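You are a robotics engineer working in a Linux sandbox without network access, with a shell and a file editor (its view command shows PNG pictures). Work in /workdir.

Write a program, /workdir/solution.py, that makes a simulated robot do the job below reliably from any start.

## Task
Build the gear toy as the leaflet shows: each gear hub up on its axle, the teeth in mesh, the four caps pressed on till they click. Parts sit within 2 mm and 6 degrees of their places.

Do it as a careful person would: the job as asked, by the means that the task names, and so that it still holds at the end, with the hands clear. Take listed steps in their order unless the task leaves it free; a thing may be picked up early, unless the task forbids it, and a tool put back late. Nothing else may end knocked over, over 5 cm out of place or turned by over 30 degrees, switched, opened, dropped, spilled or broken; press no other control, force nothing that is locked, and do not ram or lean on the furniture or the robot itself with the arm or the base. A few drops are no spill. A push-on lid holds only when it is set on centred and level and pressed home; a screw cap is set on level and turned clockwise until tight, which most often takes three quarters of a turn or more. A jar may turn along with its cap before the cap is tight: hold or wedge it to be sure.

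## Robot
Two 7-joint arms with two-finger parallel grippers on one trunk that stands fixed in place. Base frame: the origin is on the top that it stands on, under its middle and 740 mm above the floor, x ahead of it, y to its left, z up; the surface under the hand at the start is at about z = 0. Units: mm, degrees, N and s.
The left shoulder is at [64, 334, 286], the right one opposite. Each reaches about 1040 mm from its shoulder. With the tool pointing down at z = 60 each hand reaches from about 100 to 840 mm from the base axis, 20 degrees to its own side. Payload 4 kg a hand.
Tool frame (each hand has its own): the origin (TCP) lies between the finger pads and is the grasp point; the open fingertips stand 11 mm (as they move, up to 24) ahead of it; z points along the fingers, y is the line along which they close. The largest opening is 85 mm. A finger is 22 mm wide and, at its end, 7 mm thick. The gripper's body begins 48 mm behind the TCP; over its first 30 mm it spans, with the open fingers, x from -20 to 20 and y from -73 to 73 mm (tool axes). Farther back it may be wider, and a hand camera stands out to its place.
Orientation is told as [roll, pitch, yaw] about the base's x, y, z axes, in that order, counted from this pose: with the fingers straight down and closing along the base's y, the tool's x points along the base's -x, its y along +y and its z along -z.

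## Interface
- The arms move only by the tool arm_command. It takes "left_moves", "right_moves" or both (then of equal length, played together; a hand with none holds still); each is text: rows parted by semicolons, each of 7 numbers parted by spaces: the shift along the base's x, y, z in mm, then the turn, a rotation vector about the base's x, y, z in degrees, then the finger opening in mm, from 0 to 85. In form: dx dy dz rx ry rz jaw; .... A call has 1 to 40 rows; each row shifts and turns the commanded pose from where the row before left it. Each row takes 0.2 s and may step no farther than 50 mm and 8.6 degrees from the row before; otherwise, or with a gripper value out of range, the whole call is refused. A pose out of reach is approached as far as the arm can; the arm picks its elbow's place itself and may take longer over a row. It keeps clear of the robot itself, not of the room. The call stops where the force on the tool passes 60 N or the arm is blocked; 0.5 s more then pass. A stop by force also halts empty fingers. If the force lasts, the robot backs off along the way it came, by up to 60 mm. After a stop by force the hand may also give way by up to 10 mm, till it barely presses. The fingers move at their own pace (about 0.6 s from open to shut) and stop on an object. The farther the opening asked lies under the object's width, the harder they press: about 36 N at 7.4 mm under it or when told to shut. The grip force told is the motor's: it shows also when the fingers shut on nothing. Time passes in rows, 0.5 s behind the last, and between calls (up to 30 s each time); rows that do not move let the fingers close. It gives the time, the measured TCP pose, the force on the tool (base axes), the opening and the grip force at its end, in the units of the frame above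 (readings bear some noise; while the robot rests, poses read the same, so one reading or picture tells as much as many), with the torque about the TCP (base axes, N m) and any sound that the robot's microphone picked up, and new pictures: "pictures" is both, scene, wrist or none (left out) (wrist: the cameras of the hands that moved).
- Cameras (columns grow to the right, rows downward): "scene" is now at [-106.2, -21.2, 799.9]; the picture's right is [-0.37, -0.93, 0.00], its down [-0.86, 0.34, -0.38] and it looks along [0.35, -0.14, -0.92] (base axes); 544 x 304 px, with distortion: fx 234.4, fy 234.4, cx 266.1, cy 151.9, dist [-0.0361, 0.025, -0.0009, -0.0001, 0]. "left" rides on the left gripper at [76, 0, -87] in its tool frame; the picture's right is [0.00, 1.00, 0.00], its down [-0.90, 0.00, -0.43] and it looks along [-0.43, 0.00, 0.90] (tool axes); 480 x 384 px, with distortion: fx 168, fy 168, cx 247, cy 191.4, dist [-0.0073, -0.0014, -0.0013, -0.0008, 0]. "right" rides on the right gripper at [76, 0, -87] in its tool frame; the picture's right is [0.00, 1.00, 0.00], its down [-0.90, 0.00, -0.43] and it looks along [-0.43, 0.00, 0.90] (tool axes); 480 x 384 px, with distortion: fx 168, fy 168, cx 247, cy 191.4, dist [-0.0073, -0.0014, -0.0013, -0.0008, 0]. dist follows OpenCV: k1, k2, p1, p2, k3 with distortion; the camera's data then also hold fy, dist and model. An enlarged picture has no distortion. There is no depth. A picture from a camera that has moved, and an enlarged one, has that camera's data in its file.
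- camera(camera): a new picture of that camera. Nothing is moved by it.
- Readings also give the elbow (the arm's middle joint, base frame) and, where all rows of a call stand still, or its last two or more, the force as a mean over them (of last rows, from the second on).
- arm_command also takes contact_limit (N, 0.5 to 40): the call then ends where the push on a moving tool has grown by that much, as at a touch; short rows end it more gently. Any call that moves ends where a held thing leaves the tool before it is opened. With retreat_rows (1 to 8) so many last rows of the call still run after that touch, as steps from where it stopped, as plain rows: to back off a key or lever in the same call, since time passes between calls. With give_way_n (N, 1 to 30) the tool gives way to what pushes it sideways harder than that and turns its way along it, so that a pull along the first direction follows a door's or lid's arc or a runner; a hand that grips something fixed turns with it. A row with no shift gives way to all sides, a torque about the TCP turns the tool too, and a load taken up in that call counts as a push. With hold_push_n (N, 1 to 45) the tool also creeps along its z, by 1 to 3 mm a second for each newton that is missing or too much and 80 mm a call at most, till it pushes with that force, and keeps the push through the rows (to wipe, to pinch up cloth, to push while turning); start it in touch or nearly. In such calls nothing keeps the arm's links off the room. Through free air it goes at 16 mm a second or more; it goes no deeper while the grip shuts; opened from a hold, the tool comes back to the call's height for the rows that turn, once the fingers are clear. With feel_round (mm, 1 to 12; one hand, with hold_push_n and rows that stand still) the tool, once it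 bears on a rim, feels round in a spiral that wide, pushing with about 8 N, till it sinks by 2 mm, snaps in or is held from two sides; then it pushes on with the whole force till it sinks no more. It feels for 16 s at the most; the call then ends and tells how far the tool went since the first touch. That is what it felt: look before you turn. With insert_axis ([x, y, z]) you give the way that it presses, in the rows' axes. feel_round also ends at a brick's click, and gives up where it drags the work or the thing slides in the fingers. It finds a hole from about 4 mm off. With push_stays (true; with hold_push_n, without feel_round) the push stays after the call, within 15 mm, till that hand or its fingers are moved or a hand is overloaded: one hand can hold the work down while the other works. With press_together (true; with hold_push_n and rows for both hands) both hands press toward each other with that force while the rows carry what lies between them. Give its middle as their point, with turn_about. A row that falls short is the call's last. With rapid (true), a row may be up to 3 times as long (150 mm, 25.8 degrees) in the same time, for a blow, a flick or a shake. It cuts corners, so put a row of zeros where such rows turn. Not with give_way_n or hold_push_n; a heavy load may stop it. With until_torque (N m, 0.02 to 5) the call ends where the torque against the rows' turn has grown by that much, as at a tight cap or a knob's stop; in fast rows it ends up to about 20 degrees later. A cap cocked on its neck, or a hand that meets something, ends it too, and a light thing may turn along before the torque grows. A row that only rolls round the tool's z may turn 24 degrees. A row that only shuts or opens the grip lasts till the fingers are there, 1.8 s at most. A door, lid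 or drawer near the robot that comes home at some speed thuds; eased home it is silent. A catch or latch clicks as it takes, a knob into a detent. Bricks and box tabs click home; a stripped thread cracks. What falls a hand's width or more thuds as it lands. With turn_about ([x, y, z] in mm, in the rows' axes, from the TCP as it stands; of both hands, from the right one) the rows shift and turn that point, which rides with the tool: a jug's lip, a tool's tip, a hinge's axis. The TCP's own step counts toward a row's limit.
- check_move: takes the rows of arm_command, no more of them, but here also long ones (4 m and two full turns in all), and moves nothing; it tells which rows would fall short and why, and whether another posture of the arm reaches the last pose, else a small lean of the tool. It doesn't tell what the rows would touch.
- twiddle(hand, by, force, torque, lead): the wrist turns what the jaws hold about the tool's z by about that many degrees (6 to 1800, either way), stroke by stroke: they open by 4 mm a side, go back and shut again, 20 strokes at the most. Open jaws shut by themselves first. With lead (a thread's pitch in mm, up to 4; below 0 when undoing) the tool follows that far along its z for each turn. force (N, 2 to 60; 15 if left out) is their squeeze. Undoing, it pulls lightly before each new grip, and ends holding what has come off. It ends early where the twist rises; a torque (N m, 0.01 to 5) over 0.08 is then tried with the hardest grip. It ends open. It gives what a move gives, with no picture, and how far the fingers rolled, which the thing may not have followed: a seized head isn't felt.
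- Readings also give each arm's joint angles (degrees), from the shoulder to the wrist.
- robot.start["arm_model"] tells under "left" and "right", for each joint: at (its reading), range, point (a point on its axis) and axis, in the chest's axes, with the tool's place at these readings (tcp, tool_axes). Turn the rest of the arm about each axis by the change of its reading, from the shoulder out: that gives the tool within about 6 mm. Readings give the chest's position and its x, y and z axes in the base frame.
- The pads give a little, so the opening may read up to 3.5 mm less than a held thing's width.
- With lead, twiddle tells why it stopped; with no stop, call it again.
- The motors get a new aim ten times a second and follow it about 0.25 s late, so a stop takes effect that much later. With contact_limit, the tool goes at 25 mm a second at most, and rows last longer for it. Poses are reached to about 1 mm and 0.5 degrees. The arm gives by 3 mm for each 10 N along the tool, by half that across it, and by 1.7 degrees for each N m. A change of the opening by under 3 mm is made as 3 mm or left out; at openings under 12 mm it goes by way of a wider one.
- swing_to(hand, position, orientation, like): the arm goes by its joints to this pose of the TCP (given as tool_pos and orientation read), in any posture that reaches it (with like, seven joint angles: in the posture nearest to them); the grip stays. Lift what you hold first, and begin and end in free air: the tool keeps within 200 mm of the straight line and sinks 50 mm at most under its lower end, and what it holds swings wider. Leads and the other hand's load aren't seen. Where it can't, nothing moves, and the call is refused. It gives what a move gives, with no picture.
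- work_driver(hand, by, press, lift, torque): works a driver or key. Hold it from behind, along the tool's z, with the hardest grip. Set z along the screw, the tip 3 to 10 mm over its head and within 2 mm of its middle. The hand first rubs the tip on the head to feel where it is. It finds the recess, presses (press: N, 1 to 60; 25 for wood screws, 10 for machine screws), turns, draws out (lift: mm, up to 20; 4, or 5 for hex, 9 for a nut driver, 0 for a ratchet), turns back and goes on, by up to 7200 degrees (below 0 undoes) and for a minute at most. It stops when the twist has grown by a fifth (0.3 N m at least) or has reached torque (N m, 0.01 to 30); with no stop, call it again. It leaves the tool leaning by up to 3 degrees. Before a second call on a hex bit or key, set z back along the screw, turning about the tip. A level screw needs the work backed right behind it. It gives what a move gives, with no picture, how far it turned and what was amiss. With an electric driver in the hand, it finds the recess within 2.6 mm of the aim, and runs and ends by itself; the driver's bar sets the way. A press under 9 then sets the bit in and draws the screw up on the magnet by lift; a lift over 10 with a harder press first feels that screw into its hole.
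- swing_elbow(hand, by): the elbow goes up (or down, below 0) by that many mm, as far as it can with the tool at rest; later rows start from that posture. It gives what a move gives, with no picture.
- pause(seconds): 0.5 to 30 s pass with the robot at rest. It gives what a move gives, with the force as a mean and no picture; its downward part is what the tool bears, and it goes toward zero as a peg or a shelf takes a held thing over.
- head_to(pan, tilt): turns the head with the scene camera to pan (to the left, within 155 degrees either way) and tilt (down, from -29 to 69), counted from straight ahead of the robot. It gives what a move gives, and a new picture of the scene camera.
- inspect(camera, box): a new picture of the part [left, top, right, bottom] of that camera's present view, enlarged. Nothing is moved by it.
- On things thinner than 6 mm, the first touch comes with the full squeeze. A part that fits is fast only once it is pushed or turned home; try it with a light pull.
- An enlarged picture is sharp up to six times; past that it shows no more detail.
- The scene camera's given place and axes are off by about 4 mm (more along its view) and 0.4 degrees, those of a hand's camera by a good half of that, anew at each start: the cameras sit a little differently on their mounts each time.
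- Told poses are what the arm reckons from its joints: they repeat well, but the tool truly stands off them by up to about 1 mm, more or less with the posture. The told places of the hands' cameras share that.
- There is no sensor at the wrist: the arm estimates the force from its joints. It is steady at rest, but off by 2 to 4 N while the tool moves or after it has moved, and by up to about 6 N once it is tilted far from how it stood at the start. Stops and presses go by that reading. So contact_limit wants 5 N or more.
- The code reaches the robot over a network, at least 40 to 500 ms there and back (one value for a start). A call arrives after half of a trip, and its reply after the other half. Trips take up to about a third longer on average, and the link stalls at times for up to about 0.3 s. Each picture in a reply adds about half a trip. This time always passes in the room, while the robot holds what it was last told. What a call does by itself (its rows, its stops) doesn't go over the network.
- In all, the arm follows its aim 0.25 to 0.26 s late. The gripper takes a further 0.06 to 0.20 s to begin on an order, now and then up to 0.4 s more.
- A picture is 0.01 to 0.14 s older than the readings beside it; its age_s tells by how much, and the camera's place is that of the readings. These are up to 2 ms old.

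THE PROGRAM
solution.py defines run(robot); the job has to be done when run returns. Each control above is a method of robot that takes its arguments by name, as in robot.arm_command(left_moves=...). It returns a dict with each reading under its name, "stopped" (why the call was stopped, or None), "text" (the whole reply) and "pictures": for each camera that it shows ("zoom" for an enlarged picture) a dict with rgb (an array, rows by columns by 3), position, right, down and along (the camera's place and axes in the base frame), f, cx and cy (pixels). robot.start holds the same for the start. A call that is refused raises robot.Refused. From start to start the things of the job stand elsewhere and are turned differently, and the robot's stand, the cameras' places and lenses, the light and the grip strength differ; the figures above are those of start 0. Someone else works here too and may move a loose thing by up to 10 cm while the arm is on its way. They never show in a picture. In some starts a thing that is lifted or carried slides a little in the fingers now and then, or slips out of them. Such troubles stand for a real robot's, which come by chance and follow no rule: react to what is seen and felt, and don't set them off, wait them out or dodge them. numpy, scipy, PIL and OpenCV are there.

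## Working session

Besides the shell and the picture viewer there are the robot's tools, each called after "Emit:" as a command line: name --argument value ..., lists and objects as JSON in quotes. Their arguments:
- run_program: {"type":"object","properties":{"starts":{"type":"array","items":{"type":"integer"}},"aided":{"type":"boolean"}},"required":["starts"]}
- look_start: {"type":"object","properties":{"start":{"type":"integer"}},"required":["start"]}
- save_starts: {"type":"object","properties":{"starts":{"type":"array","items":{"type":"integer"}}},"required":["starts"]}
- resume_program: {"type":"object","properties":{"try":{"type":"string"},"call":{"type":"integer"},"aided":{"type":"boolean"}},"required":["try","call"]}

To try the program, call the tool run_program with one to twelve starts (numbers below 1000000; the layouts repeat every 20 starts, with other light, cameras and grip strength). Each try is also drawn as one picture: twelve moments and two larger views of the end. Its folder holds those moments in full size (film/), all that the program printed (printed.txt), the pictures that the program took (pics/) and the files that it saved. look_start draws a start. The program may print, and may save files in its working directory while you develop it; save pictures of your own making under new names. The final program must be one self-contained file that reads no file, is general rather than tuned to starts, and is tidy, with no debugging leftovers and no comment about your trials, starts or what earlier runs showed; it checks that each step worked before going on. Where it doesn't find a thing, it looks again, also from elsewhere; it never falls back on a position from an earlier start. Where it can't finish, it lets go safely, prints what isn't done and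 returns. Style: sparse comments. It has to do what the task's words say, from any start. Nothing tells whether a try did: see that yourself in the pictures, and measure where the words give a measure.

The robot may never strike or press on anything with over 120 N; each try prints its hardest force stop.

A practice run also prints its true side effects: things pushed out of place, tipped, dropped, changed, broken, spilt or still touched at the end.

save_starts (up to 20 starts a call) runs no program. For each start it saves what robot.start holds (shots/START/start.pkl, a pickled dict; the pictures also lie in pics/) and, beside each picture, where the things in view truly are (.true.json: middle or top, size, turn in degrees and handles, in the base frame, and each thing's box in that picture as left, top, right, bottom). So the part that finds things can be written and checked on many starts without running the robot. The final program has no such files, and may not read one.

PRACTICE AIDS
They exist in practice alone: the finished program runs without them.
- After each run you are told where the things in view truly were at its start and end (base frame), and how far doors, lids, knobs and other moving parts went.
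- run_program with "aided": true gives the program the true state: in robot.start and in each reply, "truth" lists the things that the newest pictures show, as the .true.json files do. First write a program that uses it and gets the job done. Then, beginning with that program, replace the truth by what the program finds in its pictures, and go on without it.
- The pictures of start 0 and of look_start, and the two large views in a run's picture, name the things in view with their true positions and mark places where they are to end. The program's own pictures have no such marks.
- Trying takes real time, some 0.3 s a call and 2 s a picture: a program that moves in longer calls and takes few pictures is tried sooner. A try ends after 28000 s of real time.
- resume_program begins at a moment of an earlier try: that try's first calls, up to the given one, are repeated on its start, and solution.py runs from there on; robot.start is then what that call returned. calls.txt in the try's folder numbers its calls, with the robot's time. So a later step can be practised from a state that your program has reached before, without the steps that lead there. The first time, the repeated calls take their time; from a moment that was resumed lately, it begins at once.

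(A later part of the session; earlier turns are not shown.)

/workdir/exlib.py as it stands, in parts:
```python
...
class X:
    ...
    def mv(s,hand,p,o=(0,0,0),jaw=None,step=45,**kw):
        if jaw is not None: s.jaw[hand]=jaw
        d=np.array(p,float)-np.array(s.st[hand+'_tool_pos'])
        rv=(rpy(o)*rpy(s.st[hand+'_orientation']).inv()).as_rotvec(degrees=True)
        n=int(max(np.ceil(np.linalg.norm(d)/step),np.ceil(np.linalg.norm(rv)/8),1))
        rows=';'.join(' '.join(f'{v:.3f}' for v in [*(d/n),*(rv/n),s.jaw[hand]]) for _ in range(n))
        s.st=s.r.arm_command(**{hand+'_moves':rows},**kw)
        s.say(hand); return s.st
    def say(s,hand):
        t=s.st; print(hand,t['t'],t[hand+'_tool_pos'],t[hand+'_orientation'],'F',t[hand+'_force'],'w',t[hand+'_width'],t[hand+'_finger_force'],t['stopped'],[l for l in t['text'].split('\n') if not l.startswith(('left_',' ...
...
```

View /workdir/pics/a.png

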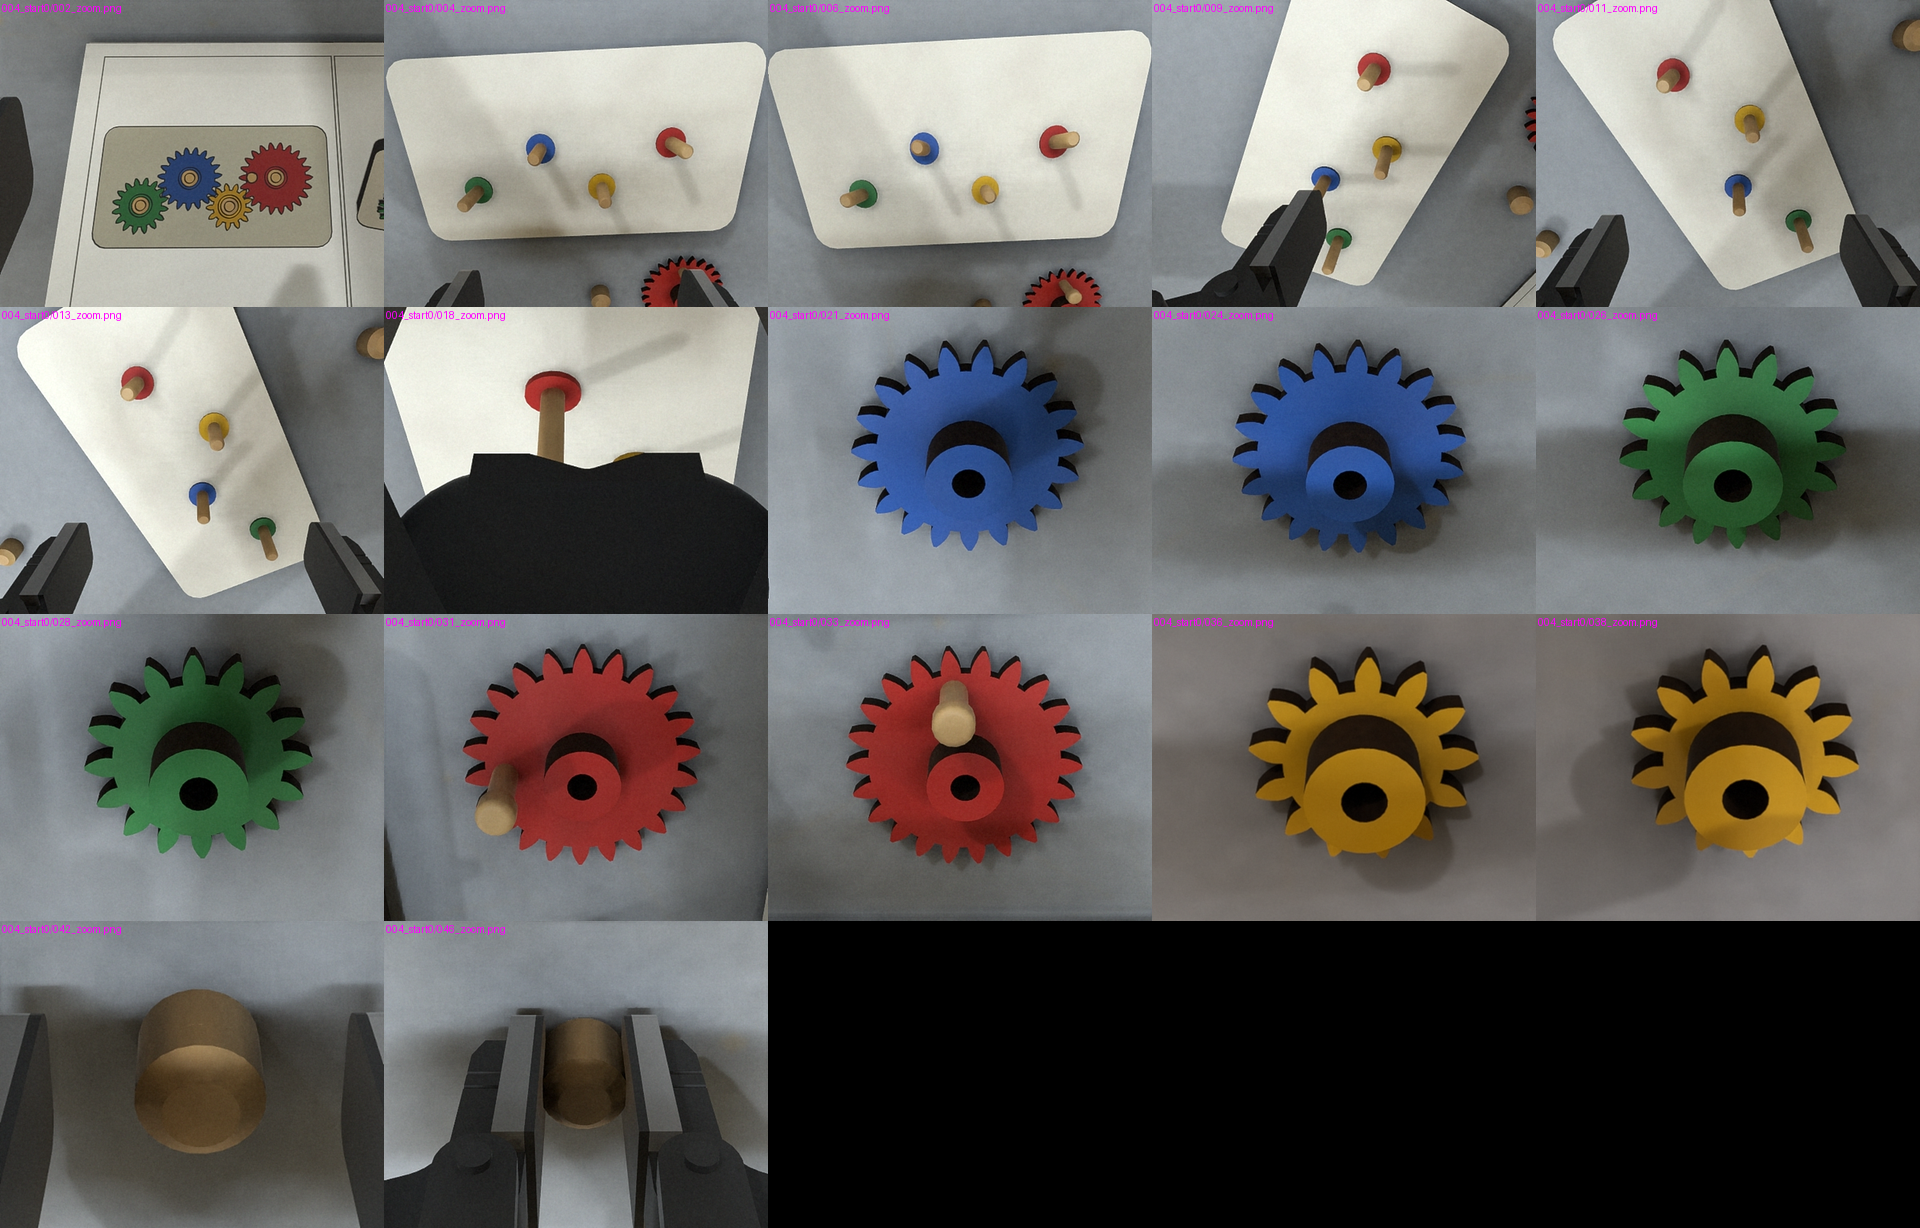

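```bash
cd /workdir; cat > off.py <<'E'
import numpy as np, cv2, pickle, json
from PIL import Image
from scipy import ndimage as ndi
def load(path):
    d=json.load(open(path[:-4]+'.json')); d={k:(np.array(v) if isinstance(v,list) else v) for k,v in d.items()}
    d['rgb']=np.array(Image.open(path).convert('RGB')); return d
def proj(p,P):
    q=(np.asarray(P,float)-p['position'])@np.array([p['right'],p['down'],p['along']]).T
    return q[...,:2]/q[...,2:]*p['f']+[p['cx'],p['cy']]
def back(p,uv,z):
    uv=np.asarray(uv,float); d=((uv[...,:1]-p['cx'])*p['right']+(uv[...,1:]-p['cy'])*p['down'])/p['f']+p['along']
    return p['position']+d*(z-p['position'][2])/d[...,2:]
def samp(img,uv):
    return cv2.remap(img,uv[...,0].astype('f4'),uv[...,1].astype('f4'),cv2.INTER_LINEAR)
E
cat > m1.py <<'E'
from off import *
L=pickle.load(open('runs/004_start0/log.pkl','rb'))
from scipy.optimize import minimize
out=[]
ch={'blue':[-.5,-.5,1],'green':[-.5,1,-.5],'red':[1,-.5,-.5],'yellow':[.5,.5,-1]}
tr={'blue':(324,120,19),'green':(212,144,16),'red':(419,-17,22),'yellow':(261,-468,13)}
for name,cam,p,tp,to in L:
    if name not in ch: continue
    m=p['rgb'].astype('f4')@np.array(ch[name],'f4')
    x,y,N=tr[name]; R=1.5*N
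    a=np.arange(N*60)*2*np.pi/(N*60); r=np.arange(R-6,R+5,.04)
    def polar(c,img=m):
        P=np.stack([c[0]+r[:,None]*np.cos(a),c[1]+r[:,None]*np.sin(a),6+0*r[:,None]*a],-1)
        return samp(img,proj(p,P))
    def sc(c):
        q=polar(c); return -np.abs((q*np.exp(-1j*N*a)).sum(1)).sum()
    best=min(((sc((x+i,y+j)),x+i,y+j) for i in range(-4,5) for j in range(-4,5)))
    c=minimize(sc,best[1:],method='Nelder-Mead',options=dict(initial_simplex=np.array(best[1:])+[[0,0],[.5,0],[0,.5]])).x
    q=polar(c); ph=-np.angle((q*np.exp(-1j*N*a)).sum())/N
    t=np.median(np.roll(q,-int(round(ph/(a[1])))+30,1).reshape(len(r),N,60),1)
    lv=np.median(t[:10]); w=(t>lv/2).sum(1)/60*2*np.pi/N*r
    w=np.clip((t/lv-.2)/.6,0,1).sum(1)/60*2*np.pi/N*r
    print(name,c.round(2),'phase',np.degrees(ph).round(2),'hw',' '.join(f'{r[i]-R:.1f}:{w[i]/2:.2f}' for i in range(37,245,12)))
    out.append(np.hstack([cv2.resize(np.clip(t/lv*200,0,255).astype('u1'),(236,275))]))
Image.fromarray(np.hstack(out)[::-1]).save('pics/a.png')
E
python3 m1.py
```

```text
blue [324.75 117.54] phase 5.88 hw -4.5:3.97 -4.0:4.04 -3.6:2.86 -3.1:2.75 -2.6:2.75 -2.1:2.70 -1.6:2.63 -1.2:2.53 -0.7:2.37 -0.2:2.20 0.3:2.00 0.8:1.78 1.2:1.54 1.7:1.26 2.2:0.98 2.7:0.64 3.2:0.01 3.6:0.00
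blue [324.92 120.07] phase 5.88 hw -4.5:3.97 -4.0:4.04 -3.6:2.93 -3.1:2.71 -2.6:2.71 -2.1:2.66 -1.6:2.59 -1.2:2.49 -0.7:2.33 -0.2:2.17 0.3:1.98 0.8:1.76 1.2:1.53 1.7:1.25 2.2:0.96 2.7:0.65 3.2:0.02 3.6:0.00
green [212.19 143.63] phase 2.77 hw -4.5:3.82 -4.0:3.92 -3.6:2.62 -3.1:2.56 -2.6:2.59 -2.1:2.59 -1.6:2.55 -1.2:2.48 -0.7:2.34 -0.2:2.17 0.3:2.01 0.8:1.77 1.2:1.53 1.7:1.24 2.2:0.97 2.7:0.62 3.2:0.00 3.6:0.00
green [211.84 141.41] phase 2.76 hw -4.5:3.82 -4.0:3.92 -3.6:2.54 -3.1:2.56 -2.6:2.61 -2.1:2.59 -1.6:2.53 -1.2:2.46 -0.7:2.34 -0.2:2.18 0.3:2.00 0.8:1.78 1.2:1.52 1.7:1.25 2.2:0.94 2.7:0.59 3.2:0.00 3.6:0.00
red [419.5  -19.48] phase 7.83 hw -4.5:4.07 -4.0:4.13 -3.6:3.08 -3.1:2.87 -2.6:2.82 -2.1:2.74 -1.6:2.65 -1.2:2.51 -0.7:2.36 -0.2:2.19 0.3:1.97 0.8:1.74 1.2:1.51 1.7:1.24 2.2:0.96 2.7:0.55 3.2:0.00 3.6:0.00
red [419.69 -16.76] phase 7.84 hw -4.5:4.07 -4.0:4.12 -3.6:3.03 -3.1:2.85 -2.6:2.81 -2.1:2.74 -1.6:2.64 -1.2:2.51 -0.7:2.35 -0.2:2.19 0.3:1.98 0.8:1.75 1.2:1.52 1.7:1.25 2.2:0.96 2.7:0.53 3.2:0.00 3.6:0.00
yellow [ 262.17 -464.49] phase 11.47 hw -4.5:3.62 -4.0:3.74 -3.6:3.85 -3.1:3.09 -2.6:2.48 -2.1:2.54 -1.6:2.61 -1.2:2.65 -0.7:2.59 -0.2:2.53 0.3:2.42 0.8:2.24 1.2:2.07 1.7:1.84 2.2:1.57 2.7:1.29 3.2:0.98 3.6:0.60
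yellow [ 257.48 -466.41] phase 11.44 hw -4.5:3.62 -4.0:3.74 -3.6:3.85 -3.1:3.09 -2.6:2.49 -2.1:2.54 -1.6:2.60 -1.2:2.63 -0.7:2.60 -0.2:2.52 0.3:2.40 0.8:2.23 1.2:2.04 1.7:1.82 2.2:1.57 2.7:1.31 3.2:0.97 3.6:0.62
```

View /workdir/pics/a.png

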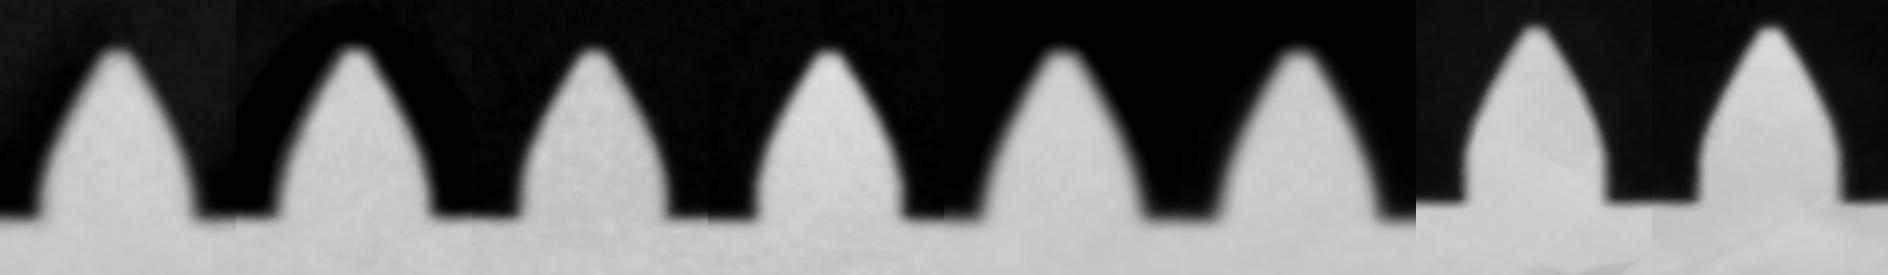

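View /workdir/runs/004_start0/film.png

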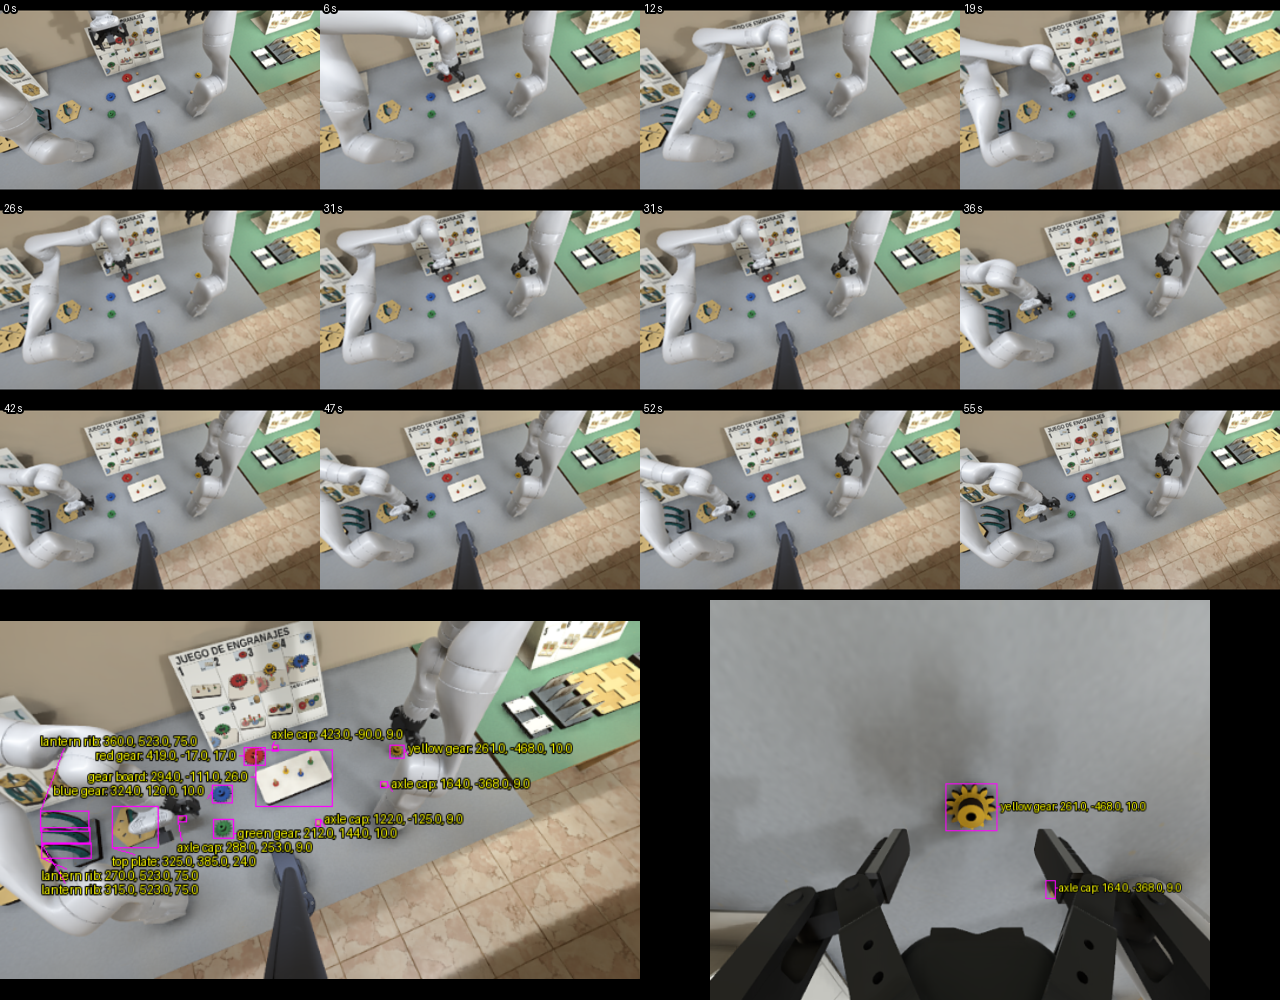

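```bash
cd /workdir; cat > m2.py <<'E'
from off import *
from scipy.optimize import least_squares
from scipy.spatial.transform import Rotation as Rot
from scipy.spatial import ConvexHull
L=pickle.load(open('runs/004_start0/log.pkl','rb'))
ch={'blue':[-.5,-.5,1],'green':[-.5,1,-.5],'red':[1,-1,0],'yellow':[0,1,-1]}
NT={'blue':19,'green':16,'red':22,'yellow':13}
P0=dict(al=25,j=2.1,tip=3,root=3.75,t=6,hr=11,hh=20,hole=4.3,dil=0,mod=3,
 lx=0,ly=0,lz=0,la=0,lb=0,lc=0,rx=0,ry=0,rz=0,ra=0,rb=0,rc=0,
 wr=9,wz=15,ar=4,az=52,ac=1,ach=1,bz=12,bl=112.5,bw=60,bx=294,by=-111,ba=-87,cr=8.5,ch=14,cr2=5,ch2=17,capx=289,capy=256)
for n,(x,y,a) in dict(blue=(324,120,5.88),green=(212,144,2.77),red=(419,-17,7.83),yellow=(261,-468,11.45)).items(): P0.update({n+'x':x,n+'y':y,n+'a':a})
for n,(x,y) in dict(red=(-62,-10),yellow=(-21,20),blue=(17,-10),green=(62,17)).items(): P0.update({n+'u':x,n+'v':y})
def cam(p,c,P):
    A=np.array([p['right'],p['down'],p['along']]); k=c[0]
    q=dict(p); q['position']=p['position']+A.T@[P[k+'x'],P[k+'y'],P[k+'z']]
    B=Rot.from_rotvec([P[k+'a'],P[k+'b'],P[k+'c']],degrees=True).as_matrix()@A
    q['right'],q['down'],q['along']=B; return q
def circ(c,r,z,a): return np.stack([c[0]+r*np.cos(a),c[1]+r*np.sin(a),z+0*a],-1),np.stack([-np.sin(a),np.cos(a),0*a],-1)
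def bc(P,u,v):
    a=np.radians(P['ba']); return np.array([P['bx']+u*np.cos(a)-v*np.sin(a),P['by']+u*np.sin(a)+v*np.cos(a)])
def curves(name,p,P):
    o=[]; A=np.linspace(0,2*np.pi,60,endpoint=False); H=np.linspace(-1.2,1.2,30)
    if name in NT:
        N=NT[name]; rp=P['mod']*N/2; al=np.radians(P['al']); rb=rp*np.cos(al); c=(P[name+'x'],P[name+'y'])
        inv=lambda a:np.tan(a)-a
        def half(r): return P['j']/rp+inv(al)-inv(np.arccos(np.minimum(rb/r,1)))
        r=rp+np.linspace(-2.8,2.2,6); k=np.radians(P[name+'a'])+np.arange(N)[:,None]*2*np.pi/N
        for s in(1,-1):
            X=circ(c,r,P['t'],k+s*half(r))[0]; Y=circ(c,r-s*.01,P['t'],k+s*half(r-s*.01))[0]
            o.append((X.reshape(-1,3),(Y-X).reshape(-1,3),ch[name]))
        o.append((*circ(c,rp-P['root'],P['t'],k[:,0]+np.pi/N),ch[name]))
        X,T=circ(c,P['hole'],P['hh'],A); o.append((X,-T,ch[name]))
        w=np.arctan2(p['position'][1]-c[1],p['position'][0]-c[0])
        o.append((*circ(c,P['hr'],P['hh'],w+H),ch[name])); X,T=circ(c,P['hr'],P['t'],w+H); o.append((X,-T,ch[name]))
    if name=='board':
        for n in NT:
            c=bc(P,P[n+'u'],P[n+'v']); w=np.arctan2(p['position'][1]-c[1],p['position'][0]-c[0])
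            o.append((*circ(c,P['wr'],P['wz'],w+np.pi+np.r_[np.linspace(-1.6,-.8,10),np.linspace(.8,1.6,10)]),ch[n]))
            o.append((*circ(c,P['wr'],P['bz'],w+H),[-.3,-.3,-.3] if n!='yellow' else [0,0,-1]))
            d=np.linalg.norm(p['position'][:2]-c)
            if d>60:
                o.append((*circ(c,P['ar']-P['ac'],P['az'],w+np.pi+H[8:-8]),[0,0,-1]))
                for s in(1,-1):
                    z=np.linspace(34,49,12); X=circ(c,P['ar'],z,w+s*np.arccos(P['ar']/d)+0*z)[0]; o.append((X,np.tile([0,0,s*1.],(12,1)),[0,0,-1]))
        for (u0,v0,u1,v1) in[(-90,-P['bw'],90,-P['bw']),(P['bl'],-40,P['bl'],40),(90,P['bw'],-90,P['bw']),(-P['bl'],40,-P['bl'],-40)]:
            a,b=np.r_[bc(P,u0,v0),P['bz']],np.r_[bc(P,u1,v1),P['bz']]
            o.append((a+np.linspace(0,1,20)[:,None]*(b-a),np.tile(b-a,(20,1))/100,[.3,.3,.3]))
    return o
def uvn(p,X,T):
    u=proj(p,X); t=proj(p,X+T/np.linalg.norm(T,axis=1)[:,None]*.01)-u; t/=np.linalg.norm(t,axis=1)[:,None]
    return u,np.stack([-t[:,1],t[:,0]],1)
V=[l for l in L if l[0] in NT or l[0]=='board']
P=dict(P0); P.update(lx=1.2,ly=-1,rz=5,rx=-2,ry=2)
def step(keys,rng):
    obs=[]
    for name,c,p,_,_ in V:
        q=cam(p,c,P); ob=[]
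        for X,T,w in curves(name,q,P):
            u,n=uvn(q,X,T); s=np.arange(-rng,rng+.1,.5)
            pr=samp(p['rgb'].astype('f4')@np.array(w,'f4'),u[:,None]+s[None,:,None]*n[:,None])
            g=-ndi.gaussian_filter1d(pr,2,axis=1,order=1); i=g[:,1:-1].argmax(1)+1; k=np.arange(len(i))
            a,b,cc=g[k,i-1],g[k,i],g[k,i+1]; off=s[i]+.25*(a-cc)/(a-2*b+cc-1e-9)
            ok=(b>3)&(b>=a)&(b>=cc)&(u[:,0]>5)&(u[:,0]<475)&(u[:,1]>5)&(u[:,1]<379)
            ob.append((u+off[:,None]*n,n,ok,len(X)))
        obs.append((ob,q))
    def res(x):
        Q=dict(P); Q.update(zip(keys,x)); r=[]
        for (name,c,p,_,_),(ob,q0) in zip(V,obs):
            q=cam(p,c,Q)
            for (X,T,w),(e,n,ok,_) in zip(curves(name,q0,Q),ob): r.append((((proj(q,X)-e)*n).sum(1)+(Q['dil'] if name in NT else 0))[ok])
        return np.concatenate(r+[(x-[P0[k] for k in keys])*np.array([3 if k in('ra','rb','rc') else .05 for k in keys])])
    s=least_squares(res,[P[k] for k in keys],loss='soft_l1' if rng>5 else 'cauchy',f_scale=.5,max_nfev=12); P.update(zip(keys,s.x)); print(rng,len(s.fun),np.median(abs(s.fun)))
pose=[n+k for n in NT for k in'xyuv']+['lx','ly','lz','rx','ry','rz']
step(pose,14);step(pose+['bz','wz'],10);step(pose+['bz','wz','az','wr','hr','hh','hole'],6)
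allk=[k for k in P if k not in('t','mod','tip','ach','ac','cr','ch','cr2','ch2','capx','capy')]
for r in(4,3,3): step(allk,r)
print({k:round(float(v),2) for k,v in P.items()})
step(allk+['mod'],3);print({k:round(float(v),2) for k,v in P.items()})
c=[np.array([P[n+'u'],P[n+'v']]) for n in['red','yellow','blue','green']]; print([(np.linalg.norm(b-a).round(2),np.degrees(np.arctan2(*(b-a)[::-1])).round(1)) for a,b in zip(c,c[1:])])
pickle.dump(P,open('geo.pkl','wb'))
ims=[]
for name,c,p,_,_ in [V[i] for i in(0,2,3,5,6,13)]:
    q=cam(p,c,P); im=p['rgb'].copy()
    for X,T,w in curves(name,q,P):
        for u in proj(q,X): cv2.circle(im,tuple(np.round(u).astype(int)),0,(255,0,255),-1)
    ims.append(im)
Image.fromarray(np.vstack([np.hstack(ims[:3]),np.hstack(ims[3:])])).save('pics/a.png')
E
time python3 m2.py
```

```text
Traceback (most recent call last):
  File "/workdir/m2.py", line 74, in <module>
    step(pose,14);step(pose+['bz','wz'],10);step(pose+['bz','wz','az','wr','hr','hh','hole'],6)
    ~~~~^^^^^^^^^
  File "/workdir/m2.py", line 72, in step
    s=least_squares(res,[P[k] for k in keys],loss='soft_l1' if rng>5 else 'cauchy',f_scale=.5,max_nfev=12); P.update(zip(keys,s.x)); print(rng,len(s.fun),np.median(abs(s.fun)))
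  File "/workdir/m2.py", line 70, in res
    for (X,T,w),(e,n,ok,_) in zip(curves(name,q0,Q),ob): r.append((((proj(q,X)-e)*n).sum(1)+(Q['dil'] if name in NT else 0))[ok])
                                                                     ~~~~~~~~~^~
ValueError: operands could not be broadcast together with shapes (20,2) (14,2) 

real	0m1.059s
user	0m1.080s
sys	0m0.144s
```

View /workdir/pics/a.png

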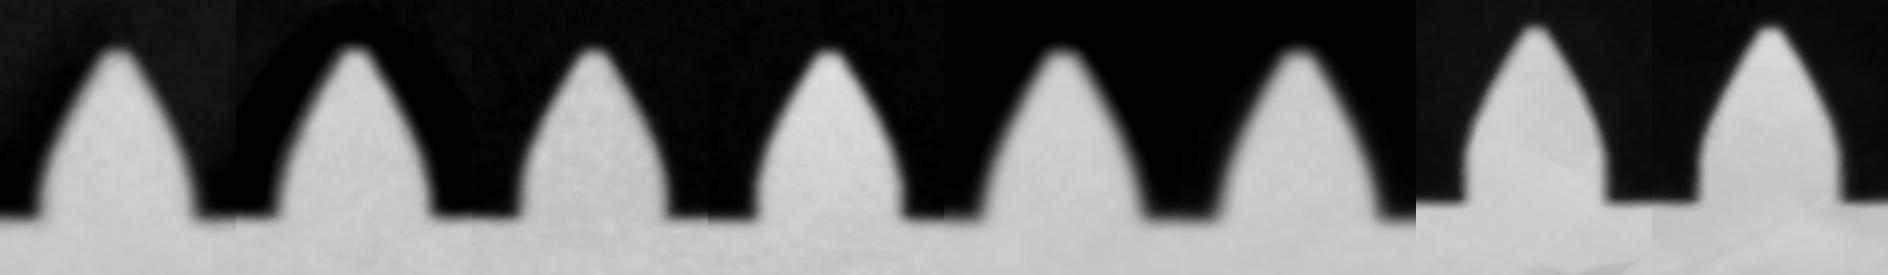

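```bash
cd /workdir; python3 - <<'E'
s=open('m2.py').read()
s=s.replace("            if d>60:","            if np.linalg.norm(p['position'][:2]-bc(P0,P0[n+'u'],P0[n+'v']))>60:")
s=s.replace("def step(keys,rng):","""p=cam(V[0][2],'left',P)
for n,uv in dict(red=(671-384,142),yellow=(602-384,187),blue=(540.5-384,149),green=(479-384,190)).items():
    w=back(p,np.array(uv)/.8,15)[:2]-[294,-111]; a=np.radians(-87); u,v=w@[np.cos(a),np.sin(a)],w@[-np.sin(a),np.cos(a)]
    P[n+'u']=P0[n+'u']=u; P[n+'v']=P0[n+'v']=v; print(n,u,v)
def step(keys,rng):""")
s=s.replace("q=cam(p,c,P); ob=[]","q=cam(p,c,P); ob=[]; q['pos0']=p['position']").replace("np.linalg.norm(p['position'][:2]-bc(P0","np.linalg.norm(p.get('pos0',p['position'])[:2]-bc(P0")
open('m2.py','w').write(s)
E
time python3 m2.py
```

```text
red -63.84491562757702 -5.581117519053633
yellow -17.7036976615981 23.23712074483917
blue 23.0640749054805 -5.489305523286468
green 70.1931774748813 21.002106698298824
14 4016 1.0017077419291787
10 4485 0.4510113643625815
6 4572 0.3535693599870885
4 4547 0.23892381118821887
3 4555 0.23033343437493303
3 4554 0.23069022722470917
{'al': 25.62, 'j': 2.06, 'tip': 3.0, 'root': 3.78, 't': 6.0, 'hr': 10.95, 'hh': 20.05, 'hole': 4.19, 'dil': 0.29, 'mod': 3.0, 'lx': -1.97, 'ly': -0.93, 'lz': -0.99, 'la': -0.09, 'lb': -0.29, 'lc': -0.01, 'rx': -3.11, 'ry': -0.89, 'rz': 5.62, 'ra': -0.02, 'rb': 0.02, 'rc': 0.01, 'wr': 9.41, 'wz': 21.47, 'ar': 4.01, 'az': 51.59, 'ac': 1.0, 'ach': 1.0, 'bz': 19.65, 'bl': 112.46, 'bw': 60.09, 'bx': 292.7, 'by': -111.86, 'ba': -87.41, 'cr': 8.5, 'ch': 14.0, 'cr2': 5.0, 'ch2': 17.0, 'capx': 289.0, 'capy': 256.0, 'bluex': 323.57, 'bluey': 118.91, 'bluea': 5.9, 'greenx': 210.75, 'greeny': 142.65, 'greena': 2.88, 'redx': 418.41, 'redy': -17.98, 'reda': 7.86, 'yellowx': 260.77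, 'yellowy': -467.75, 'yellowa': 11.45, 'redu': -60.59, 'redv': -5.94, 'yellowu': -15.82, 'yellowv': 22.0, 'blueu': 23.84, 'bluev': -5.75, 'greenu': 69.56, 'greenv': 20.7}
3 4555 0.2293946469185406
{'al': 24.89, 'j': 2.11, 'tip': 3.0, 'root': 3.63, 't': 6.0, 'hr': 10.95, 'hh': 20.07, 'hole': 4.19, 'dil': 0.31, 'mod': 2.98, 'lx': -1.97, 'ly': -0.91, 'lz': -0.96, 'la': -0.1, 'lb': -0.29, 'lc': -0.01, 'rx': -3.11, 'ry': -0.93, 'rz': 5.43, 'ra': -0.01, 'rb': 0.02, 'rc': 0.01, 'wr': 9.4, 'wz': 21.45, 'ar': 4.01, 'az': 51.57, 'ac': 1.0, 'ach': 1.0, 'bz': 19.62, 'bl': 112.46, 'bw': 60.09, 'bx': 292.7, 'by': -111.86, 'ba': -87.41, 'cr': 8.5, 'ch': 14.0, 'cr2': 5.0, 'ch2': 17.0, 'capx': 289.0, 'capy': 256.0, 'bluex': 323.57, 'bluey': 118.91, 'bluea': 5.9, 'greenx': 210.75, 'greeny': 142.65, 'greena': 2.88, 'redx': 418.41, 'redy': -17.98, 'reda': 7.86, 'yellowx': 260.77, 'yellowy': -467.76, 'yellowa': 11.45, 'redu': -60.58, 'redv': -5.93, 'yellowu': -15.82, 'yellowv': 22.0, 'blueu': 23.85, 'bluev': -5.75, 'greenu': 69.55, 'greenv': 20.7}
[(np.float64(52.76), np.float64(32.0)), (np.float64(48.41), np.float64(-35.0)), (np.float64(52.81), np.float64(30.1))]
real	0m32.868s
user	0m37.320s
sys	0m0.116s
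```

View /workdir/pics/a.png

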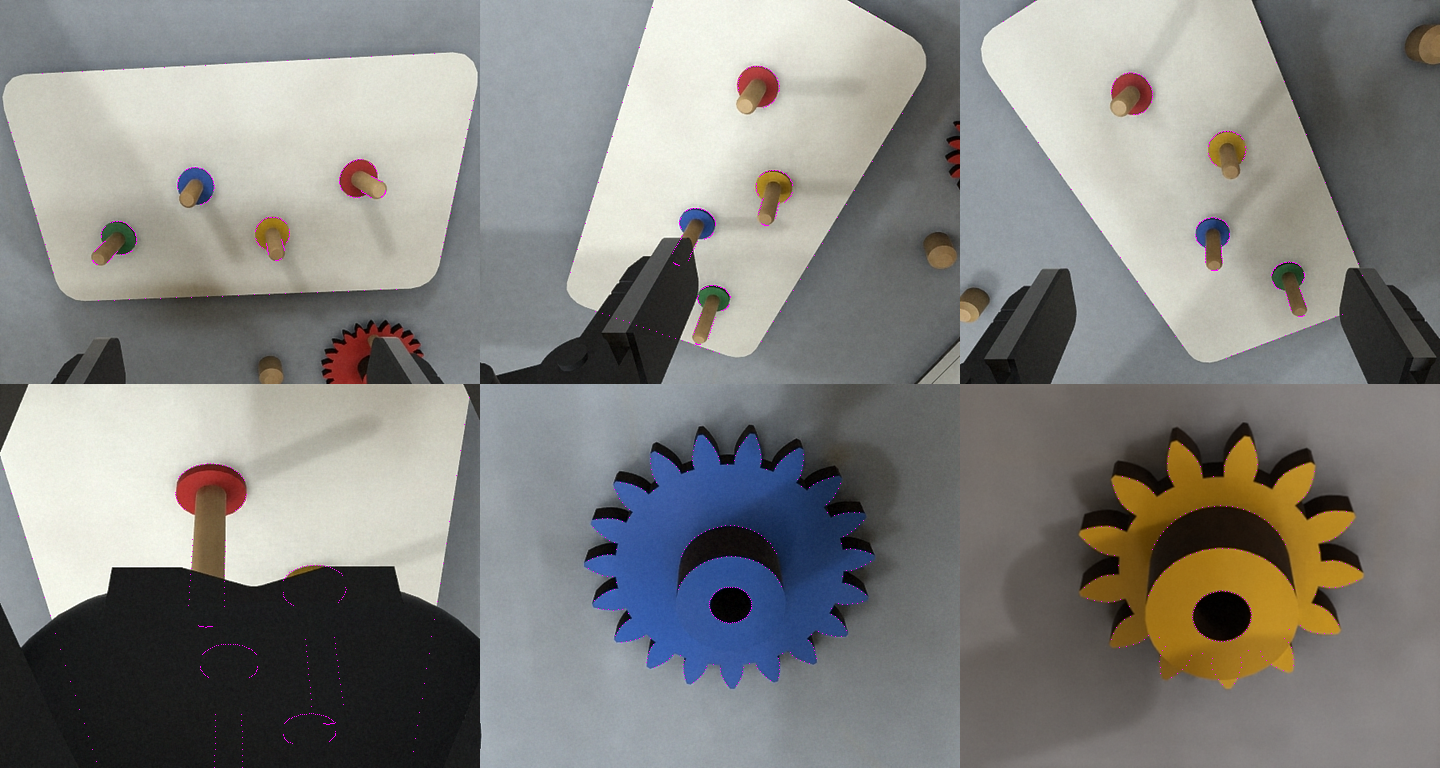

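```bash
cd /workdir; cat > body.py <<'E'
def run(robot):
    x=X(robot)
    def raw(rows,**kw):
        x.st=robot.arm_command(left_moves=rows,**kw); x.say('left')
    x.mv('left',[330,20,200],(0,0,40))
    x.mv('left',[220,20,60],(0,0,40),jaw=22)
    print('zero rows'); raw('0 0 0 0 0 0 22'); raw('0 0 0 0 0 0 22')
    for d in (.3,.3,.3,-.3,-.3,-.3,-.3,1,-1): print(d,end=' '); raw(f'{d} 0 0 0 0 0 22')
    for d in (.3,.3,-.3,-.3): print('rx',d,end=' '); raw(f'0 0 0 {d} 0 0 22')
    for d in (-3,-3,-3,-3,3,3,3,3): print('z',d,end=' '); raw(f'0 0 {d} 0 0 0 22')
    for j in (17,22,34,50,85,0):
        raw(f'0 0 0 0 0 0 {j};0 0 0 0 0 0 {j}')
        raw(';'.join([f'0 0 -5 0 0 0 {j}']*12),contact_limit=6)
        if j==17: raw(f'0 0 0 0 0 0 {j};0 0 0 0 0 0 {j};0 0 0 0 0 0 {j}'); print(x.st['text'])
        x.mv('left',[220,20,50],(0,0,40),jaw=j)
    x.mv('left',[220,20,100],(0,0,40),jaw=34)
    for yaw in (0,90,180):
      for (tx,ty) in ((0,0),(-20,100)):
        rows=f'0 0 -78 0 0 {yaw-40} 34;'+';'.join([f'{(tx-220)/38} {(ty-20)/38} 0 0 0 0 34']*38)
        print(yaw,tx,ty,robot.check_move(left_moves=rows)['text'][-230:])
    for p,yaw in (([300,200,100],40),([450,250,100],90),([450,250,100],170),([200,-100,100],170),([200,-100,100],-30),([300,330,100],60),([300,330,100],40),([300,330,100],25),([300,330,100],15),([300,330,100],90)):
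        x.mv('left',p,(0,0,yaw)); print('   ',x.st['left_joint angles'],x.st['left_elbow'])
    r=robot.swing_elbow(hand='left',by=100); print(r['left_joint angles'],r['left_elbow'],r['text'][-200:])
E
cat exlib.py body.py > solution.py
```

```text
(no output)
```

Emit:
run_program --starts '[0]'

```text
start 0: the program ran to its end; ended at 72 s after 62 calls; force stops 0; side effects: none; picture: runs/005_start0/film.png
truly, at the start (base frame, mm): gear board middle [294.0, -111.0, 26.0], turned -87.0 degrees; red gear middle [419.0, -17.0, 17.0], turned -172.0 degrees; yellow gear middle [261.0, -468.0, 10.0], turned 150.0 degrees; blue gear middle [324.0, 120.0, 10.0], turned -165.0 degrees; green gear middle [212.0, 144.0, 10.0], turned -110.0 degrees; axle cap middle [289.0, 256.0, 9.0], turned -174.0 degrees; axle cap middle [423.0, -90.0, 9.0], turned -97.0 degrees; axle cap middle [164.0, -368.0, 9.0], turned 70.0 degrees; axle cap middle [122.0, -125.0, 9.0], turned -82.0 degrees; leaflet middle [579.0, -100.0, 133.0], turned -90.0 degrees
truly, at the end (base frame, mm): gear board middle [294.0, -111.0, 26.0], turned -87.0 degrees; red gear middle [419.0, -17.0, 17.0], turned -172.0 degrees; yellow gear middle [261.0, -468.0, 10.0], turned 150.0 degrees; blue gear middle [324.0, 120.0, 10.0], turned -165.0 degrees; green gear middle [212.0, 144.0, 10.0], turned -110.0 degrees; axle cap middle [289.0, 256.0, 9.0], turned -174.0 degrees; axle cap middle [423.0, -90.0, 9.0], turned -97.0 degrees; axle cap middle [164.0, -368.0, 9.0], turned 70.0 degrees; axle cap middle [122.0, -125.0, 9.0], turned -82.0 degrees; top plate middle [325.0, 385.0, 24.0], turned -86.0 degrees; lantern rib middle [315.0, 523.0, 75.0], turned -90.0 degrees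; lantern rib middle [270.0, 523.0, 75.0], turned -90.0 degrees; lantern rib middle [360.0, 523.0, 75.0], turned -90.0 degrees; lantern base middle [285.0, 700.0, 78.0], turned -90.0 degrees; leaflet middle [579.0, -100.0, 133.0], turned -90.0 degrees
 robot's body; short by 8.0 mm and 0.0 degrees; no clear posture reaches the last pose from here)
180 -20 100 34, 35, 36, 37, 38, 39 (row 27: the arm would meet the robot's body; short by 3.0 mm and 0.0 degrees; no clear posture reaches the last pose from here; it does with the tool turned by [0.0, -15.0, 0.0] degrees about the base axes)
left 48.6 [300.7, 198.6, 100.0] [0.2, 0.1, 40.2] F [-1.6, 0.7, -0.2] w 33.9 0.0 None []
    [29.9, 17.6, 1.9, 134.4, -1.2, 28.3, 112.8] [172.9, 270.9, 686.9]
left 51.4 [448.6, 250.2, 100.6] [0.0, -0.1, 89.8] F [-1.1, -0.9, 0.2] w 33.9 0.1 None []
    [23.4, 28.8, 16.5, 113.3, -12.3, 39.6, 90.8] [250.1, 253.8, 654.0]
left 54.2 [449.7, 250.2, 99.0] [0.1, -0.1, 170.3] F [-0.2, 0.2, -0.1] w 33.9 0.2 None []
    [38.9, 32.7, 39.2, 113.8, -29.6, 43.9, 27.6] [244.0, 190.0, 637.9]
left 57.5 [200.6, -98.2, 99.5] [-0.1, 0.0, 169.9] F [-0.7, 1.8, -0.7] w 33.9 0.0 None []
    [98.1, 38.2, 40.3, 103.5, -31.4, 50.0, -32.9] [30.1, 68.2, 613.9]
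left 63.1 [200.5, -101.2, 99.5] [0.3, 0.0, -34.3] F [0.3, 0.3, -0.2] w 33.9 0.1 None ["left hand out of reach, approached as far as the arm can: row 21 (row 21: the arm would meet the robot's body; short by 0.0 mm and 4.0 degrees)"]
    [108.9, 46.5, 60.8, 103.3, -46.8, 59.8, -175.5] [-31.9, 35.2, 571.0]
left 63.8 [201.7, -93.7, 99.9] [0.3, 0.0, -32.8] F [-1.1, 0.1, 0.8] w 33.9 0.1 None ["left hand out of reach, approached as far as the arm can: row 1 (row 1: the arm would meet the robot's body; short by 29.0 mm and 6.0 degrees)"]
    [109.1, 46.1, 61.3, 104.6, -46.9, 59.3, -175.9] [-32.0, 36.8, 574.2]
left 66.6 [299.2, 330.5, 100.0] [-0.5, 0.1, 40.2] F [0.5, -0.1, 0.5] w 33.9 0.0 None []
    [58.7, 39.3, 89.2, 142.2, -54.0, 52.2, -149.8] [211.0, 104.1, 607.2]
left 67.6 [300.8, 329.3, 99.9] [0.2, 0.0, 24.8] F [-0.4, 1.5, -0.5] w 33.9 0.1 None []
    [58.8, 36.8, 85.8, 141.6, -52.0, 49.0, -138.8] [203.0, 116.1, 619.0]
left 68.6 [299.8, 330.5, 100.1] [0.2, 0.0, 15.1] F [0.2, 0.6, 0.5] w 33.9 0.1 None []
    [58.2, 34.6, 83.7, 141.8, -50.6, 46.6, -131.0] [198.1, 128.9, 629.0]
left 71.3 [300.2, 329.7, 100.6] [-0.1, -0.3, 90.3] F [-0.1, 1.4, 1.0] w 33.9 0.1 None []
    [52.6, 75.2, 118.8, 141.7, -58.5, 94.7, -175.9] [319.9, 15.0, 388.1]
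[52.6, 75.2, 118.7, 141.8, -58.4, 94.7, -175.8] [319.9, 15.0, 388.1] , 41.3, 90.1, -17.8, 70.7, -141.3]
right_elbow: [248.1, -318.1, 662.0]
chest position: [-0.1, -0.1, 285.7]
chest axes: [[1.0, 0.0, 0.0], [0.0, 1.0, 0.0], [0.0, 0.0, 1.0]]
head pan, tilt: [-21.5, 67.6]
```

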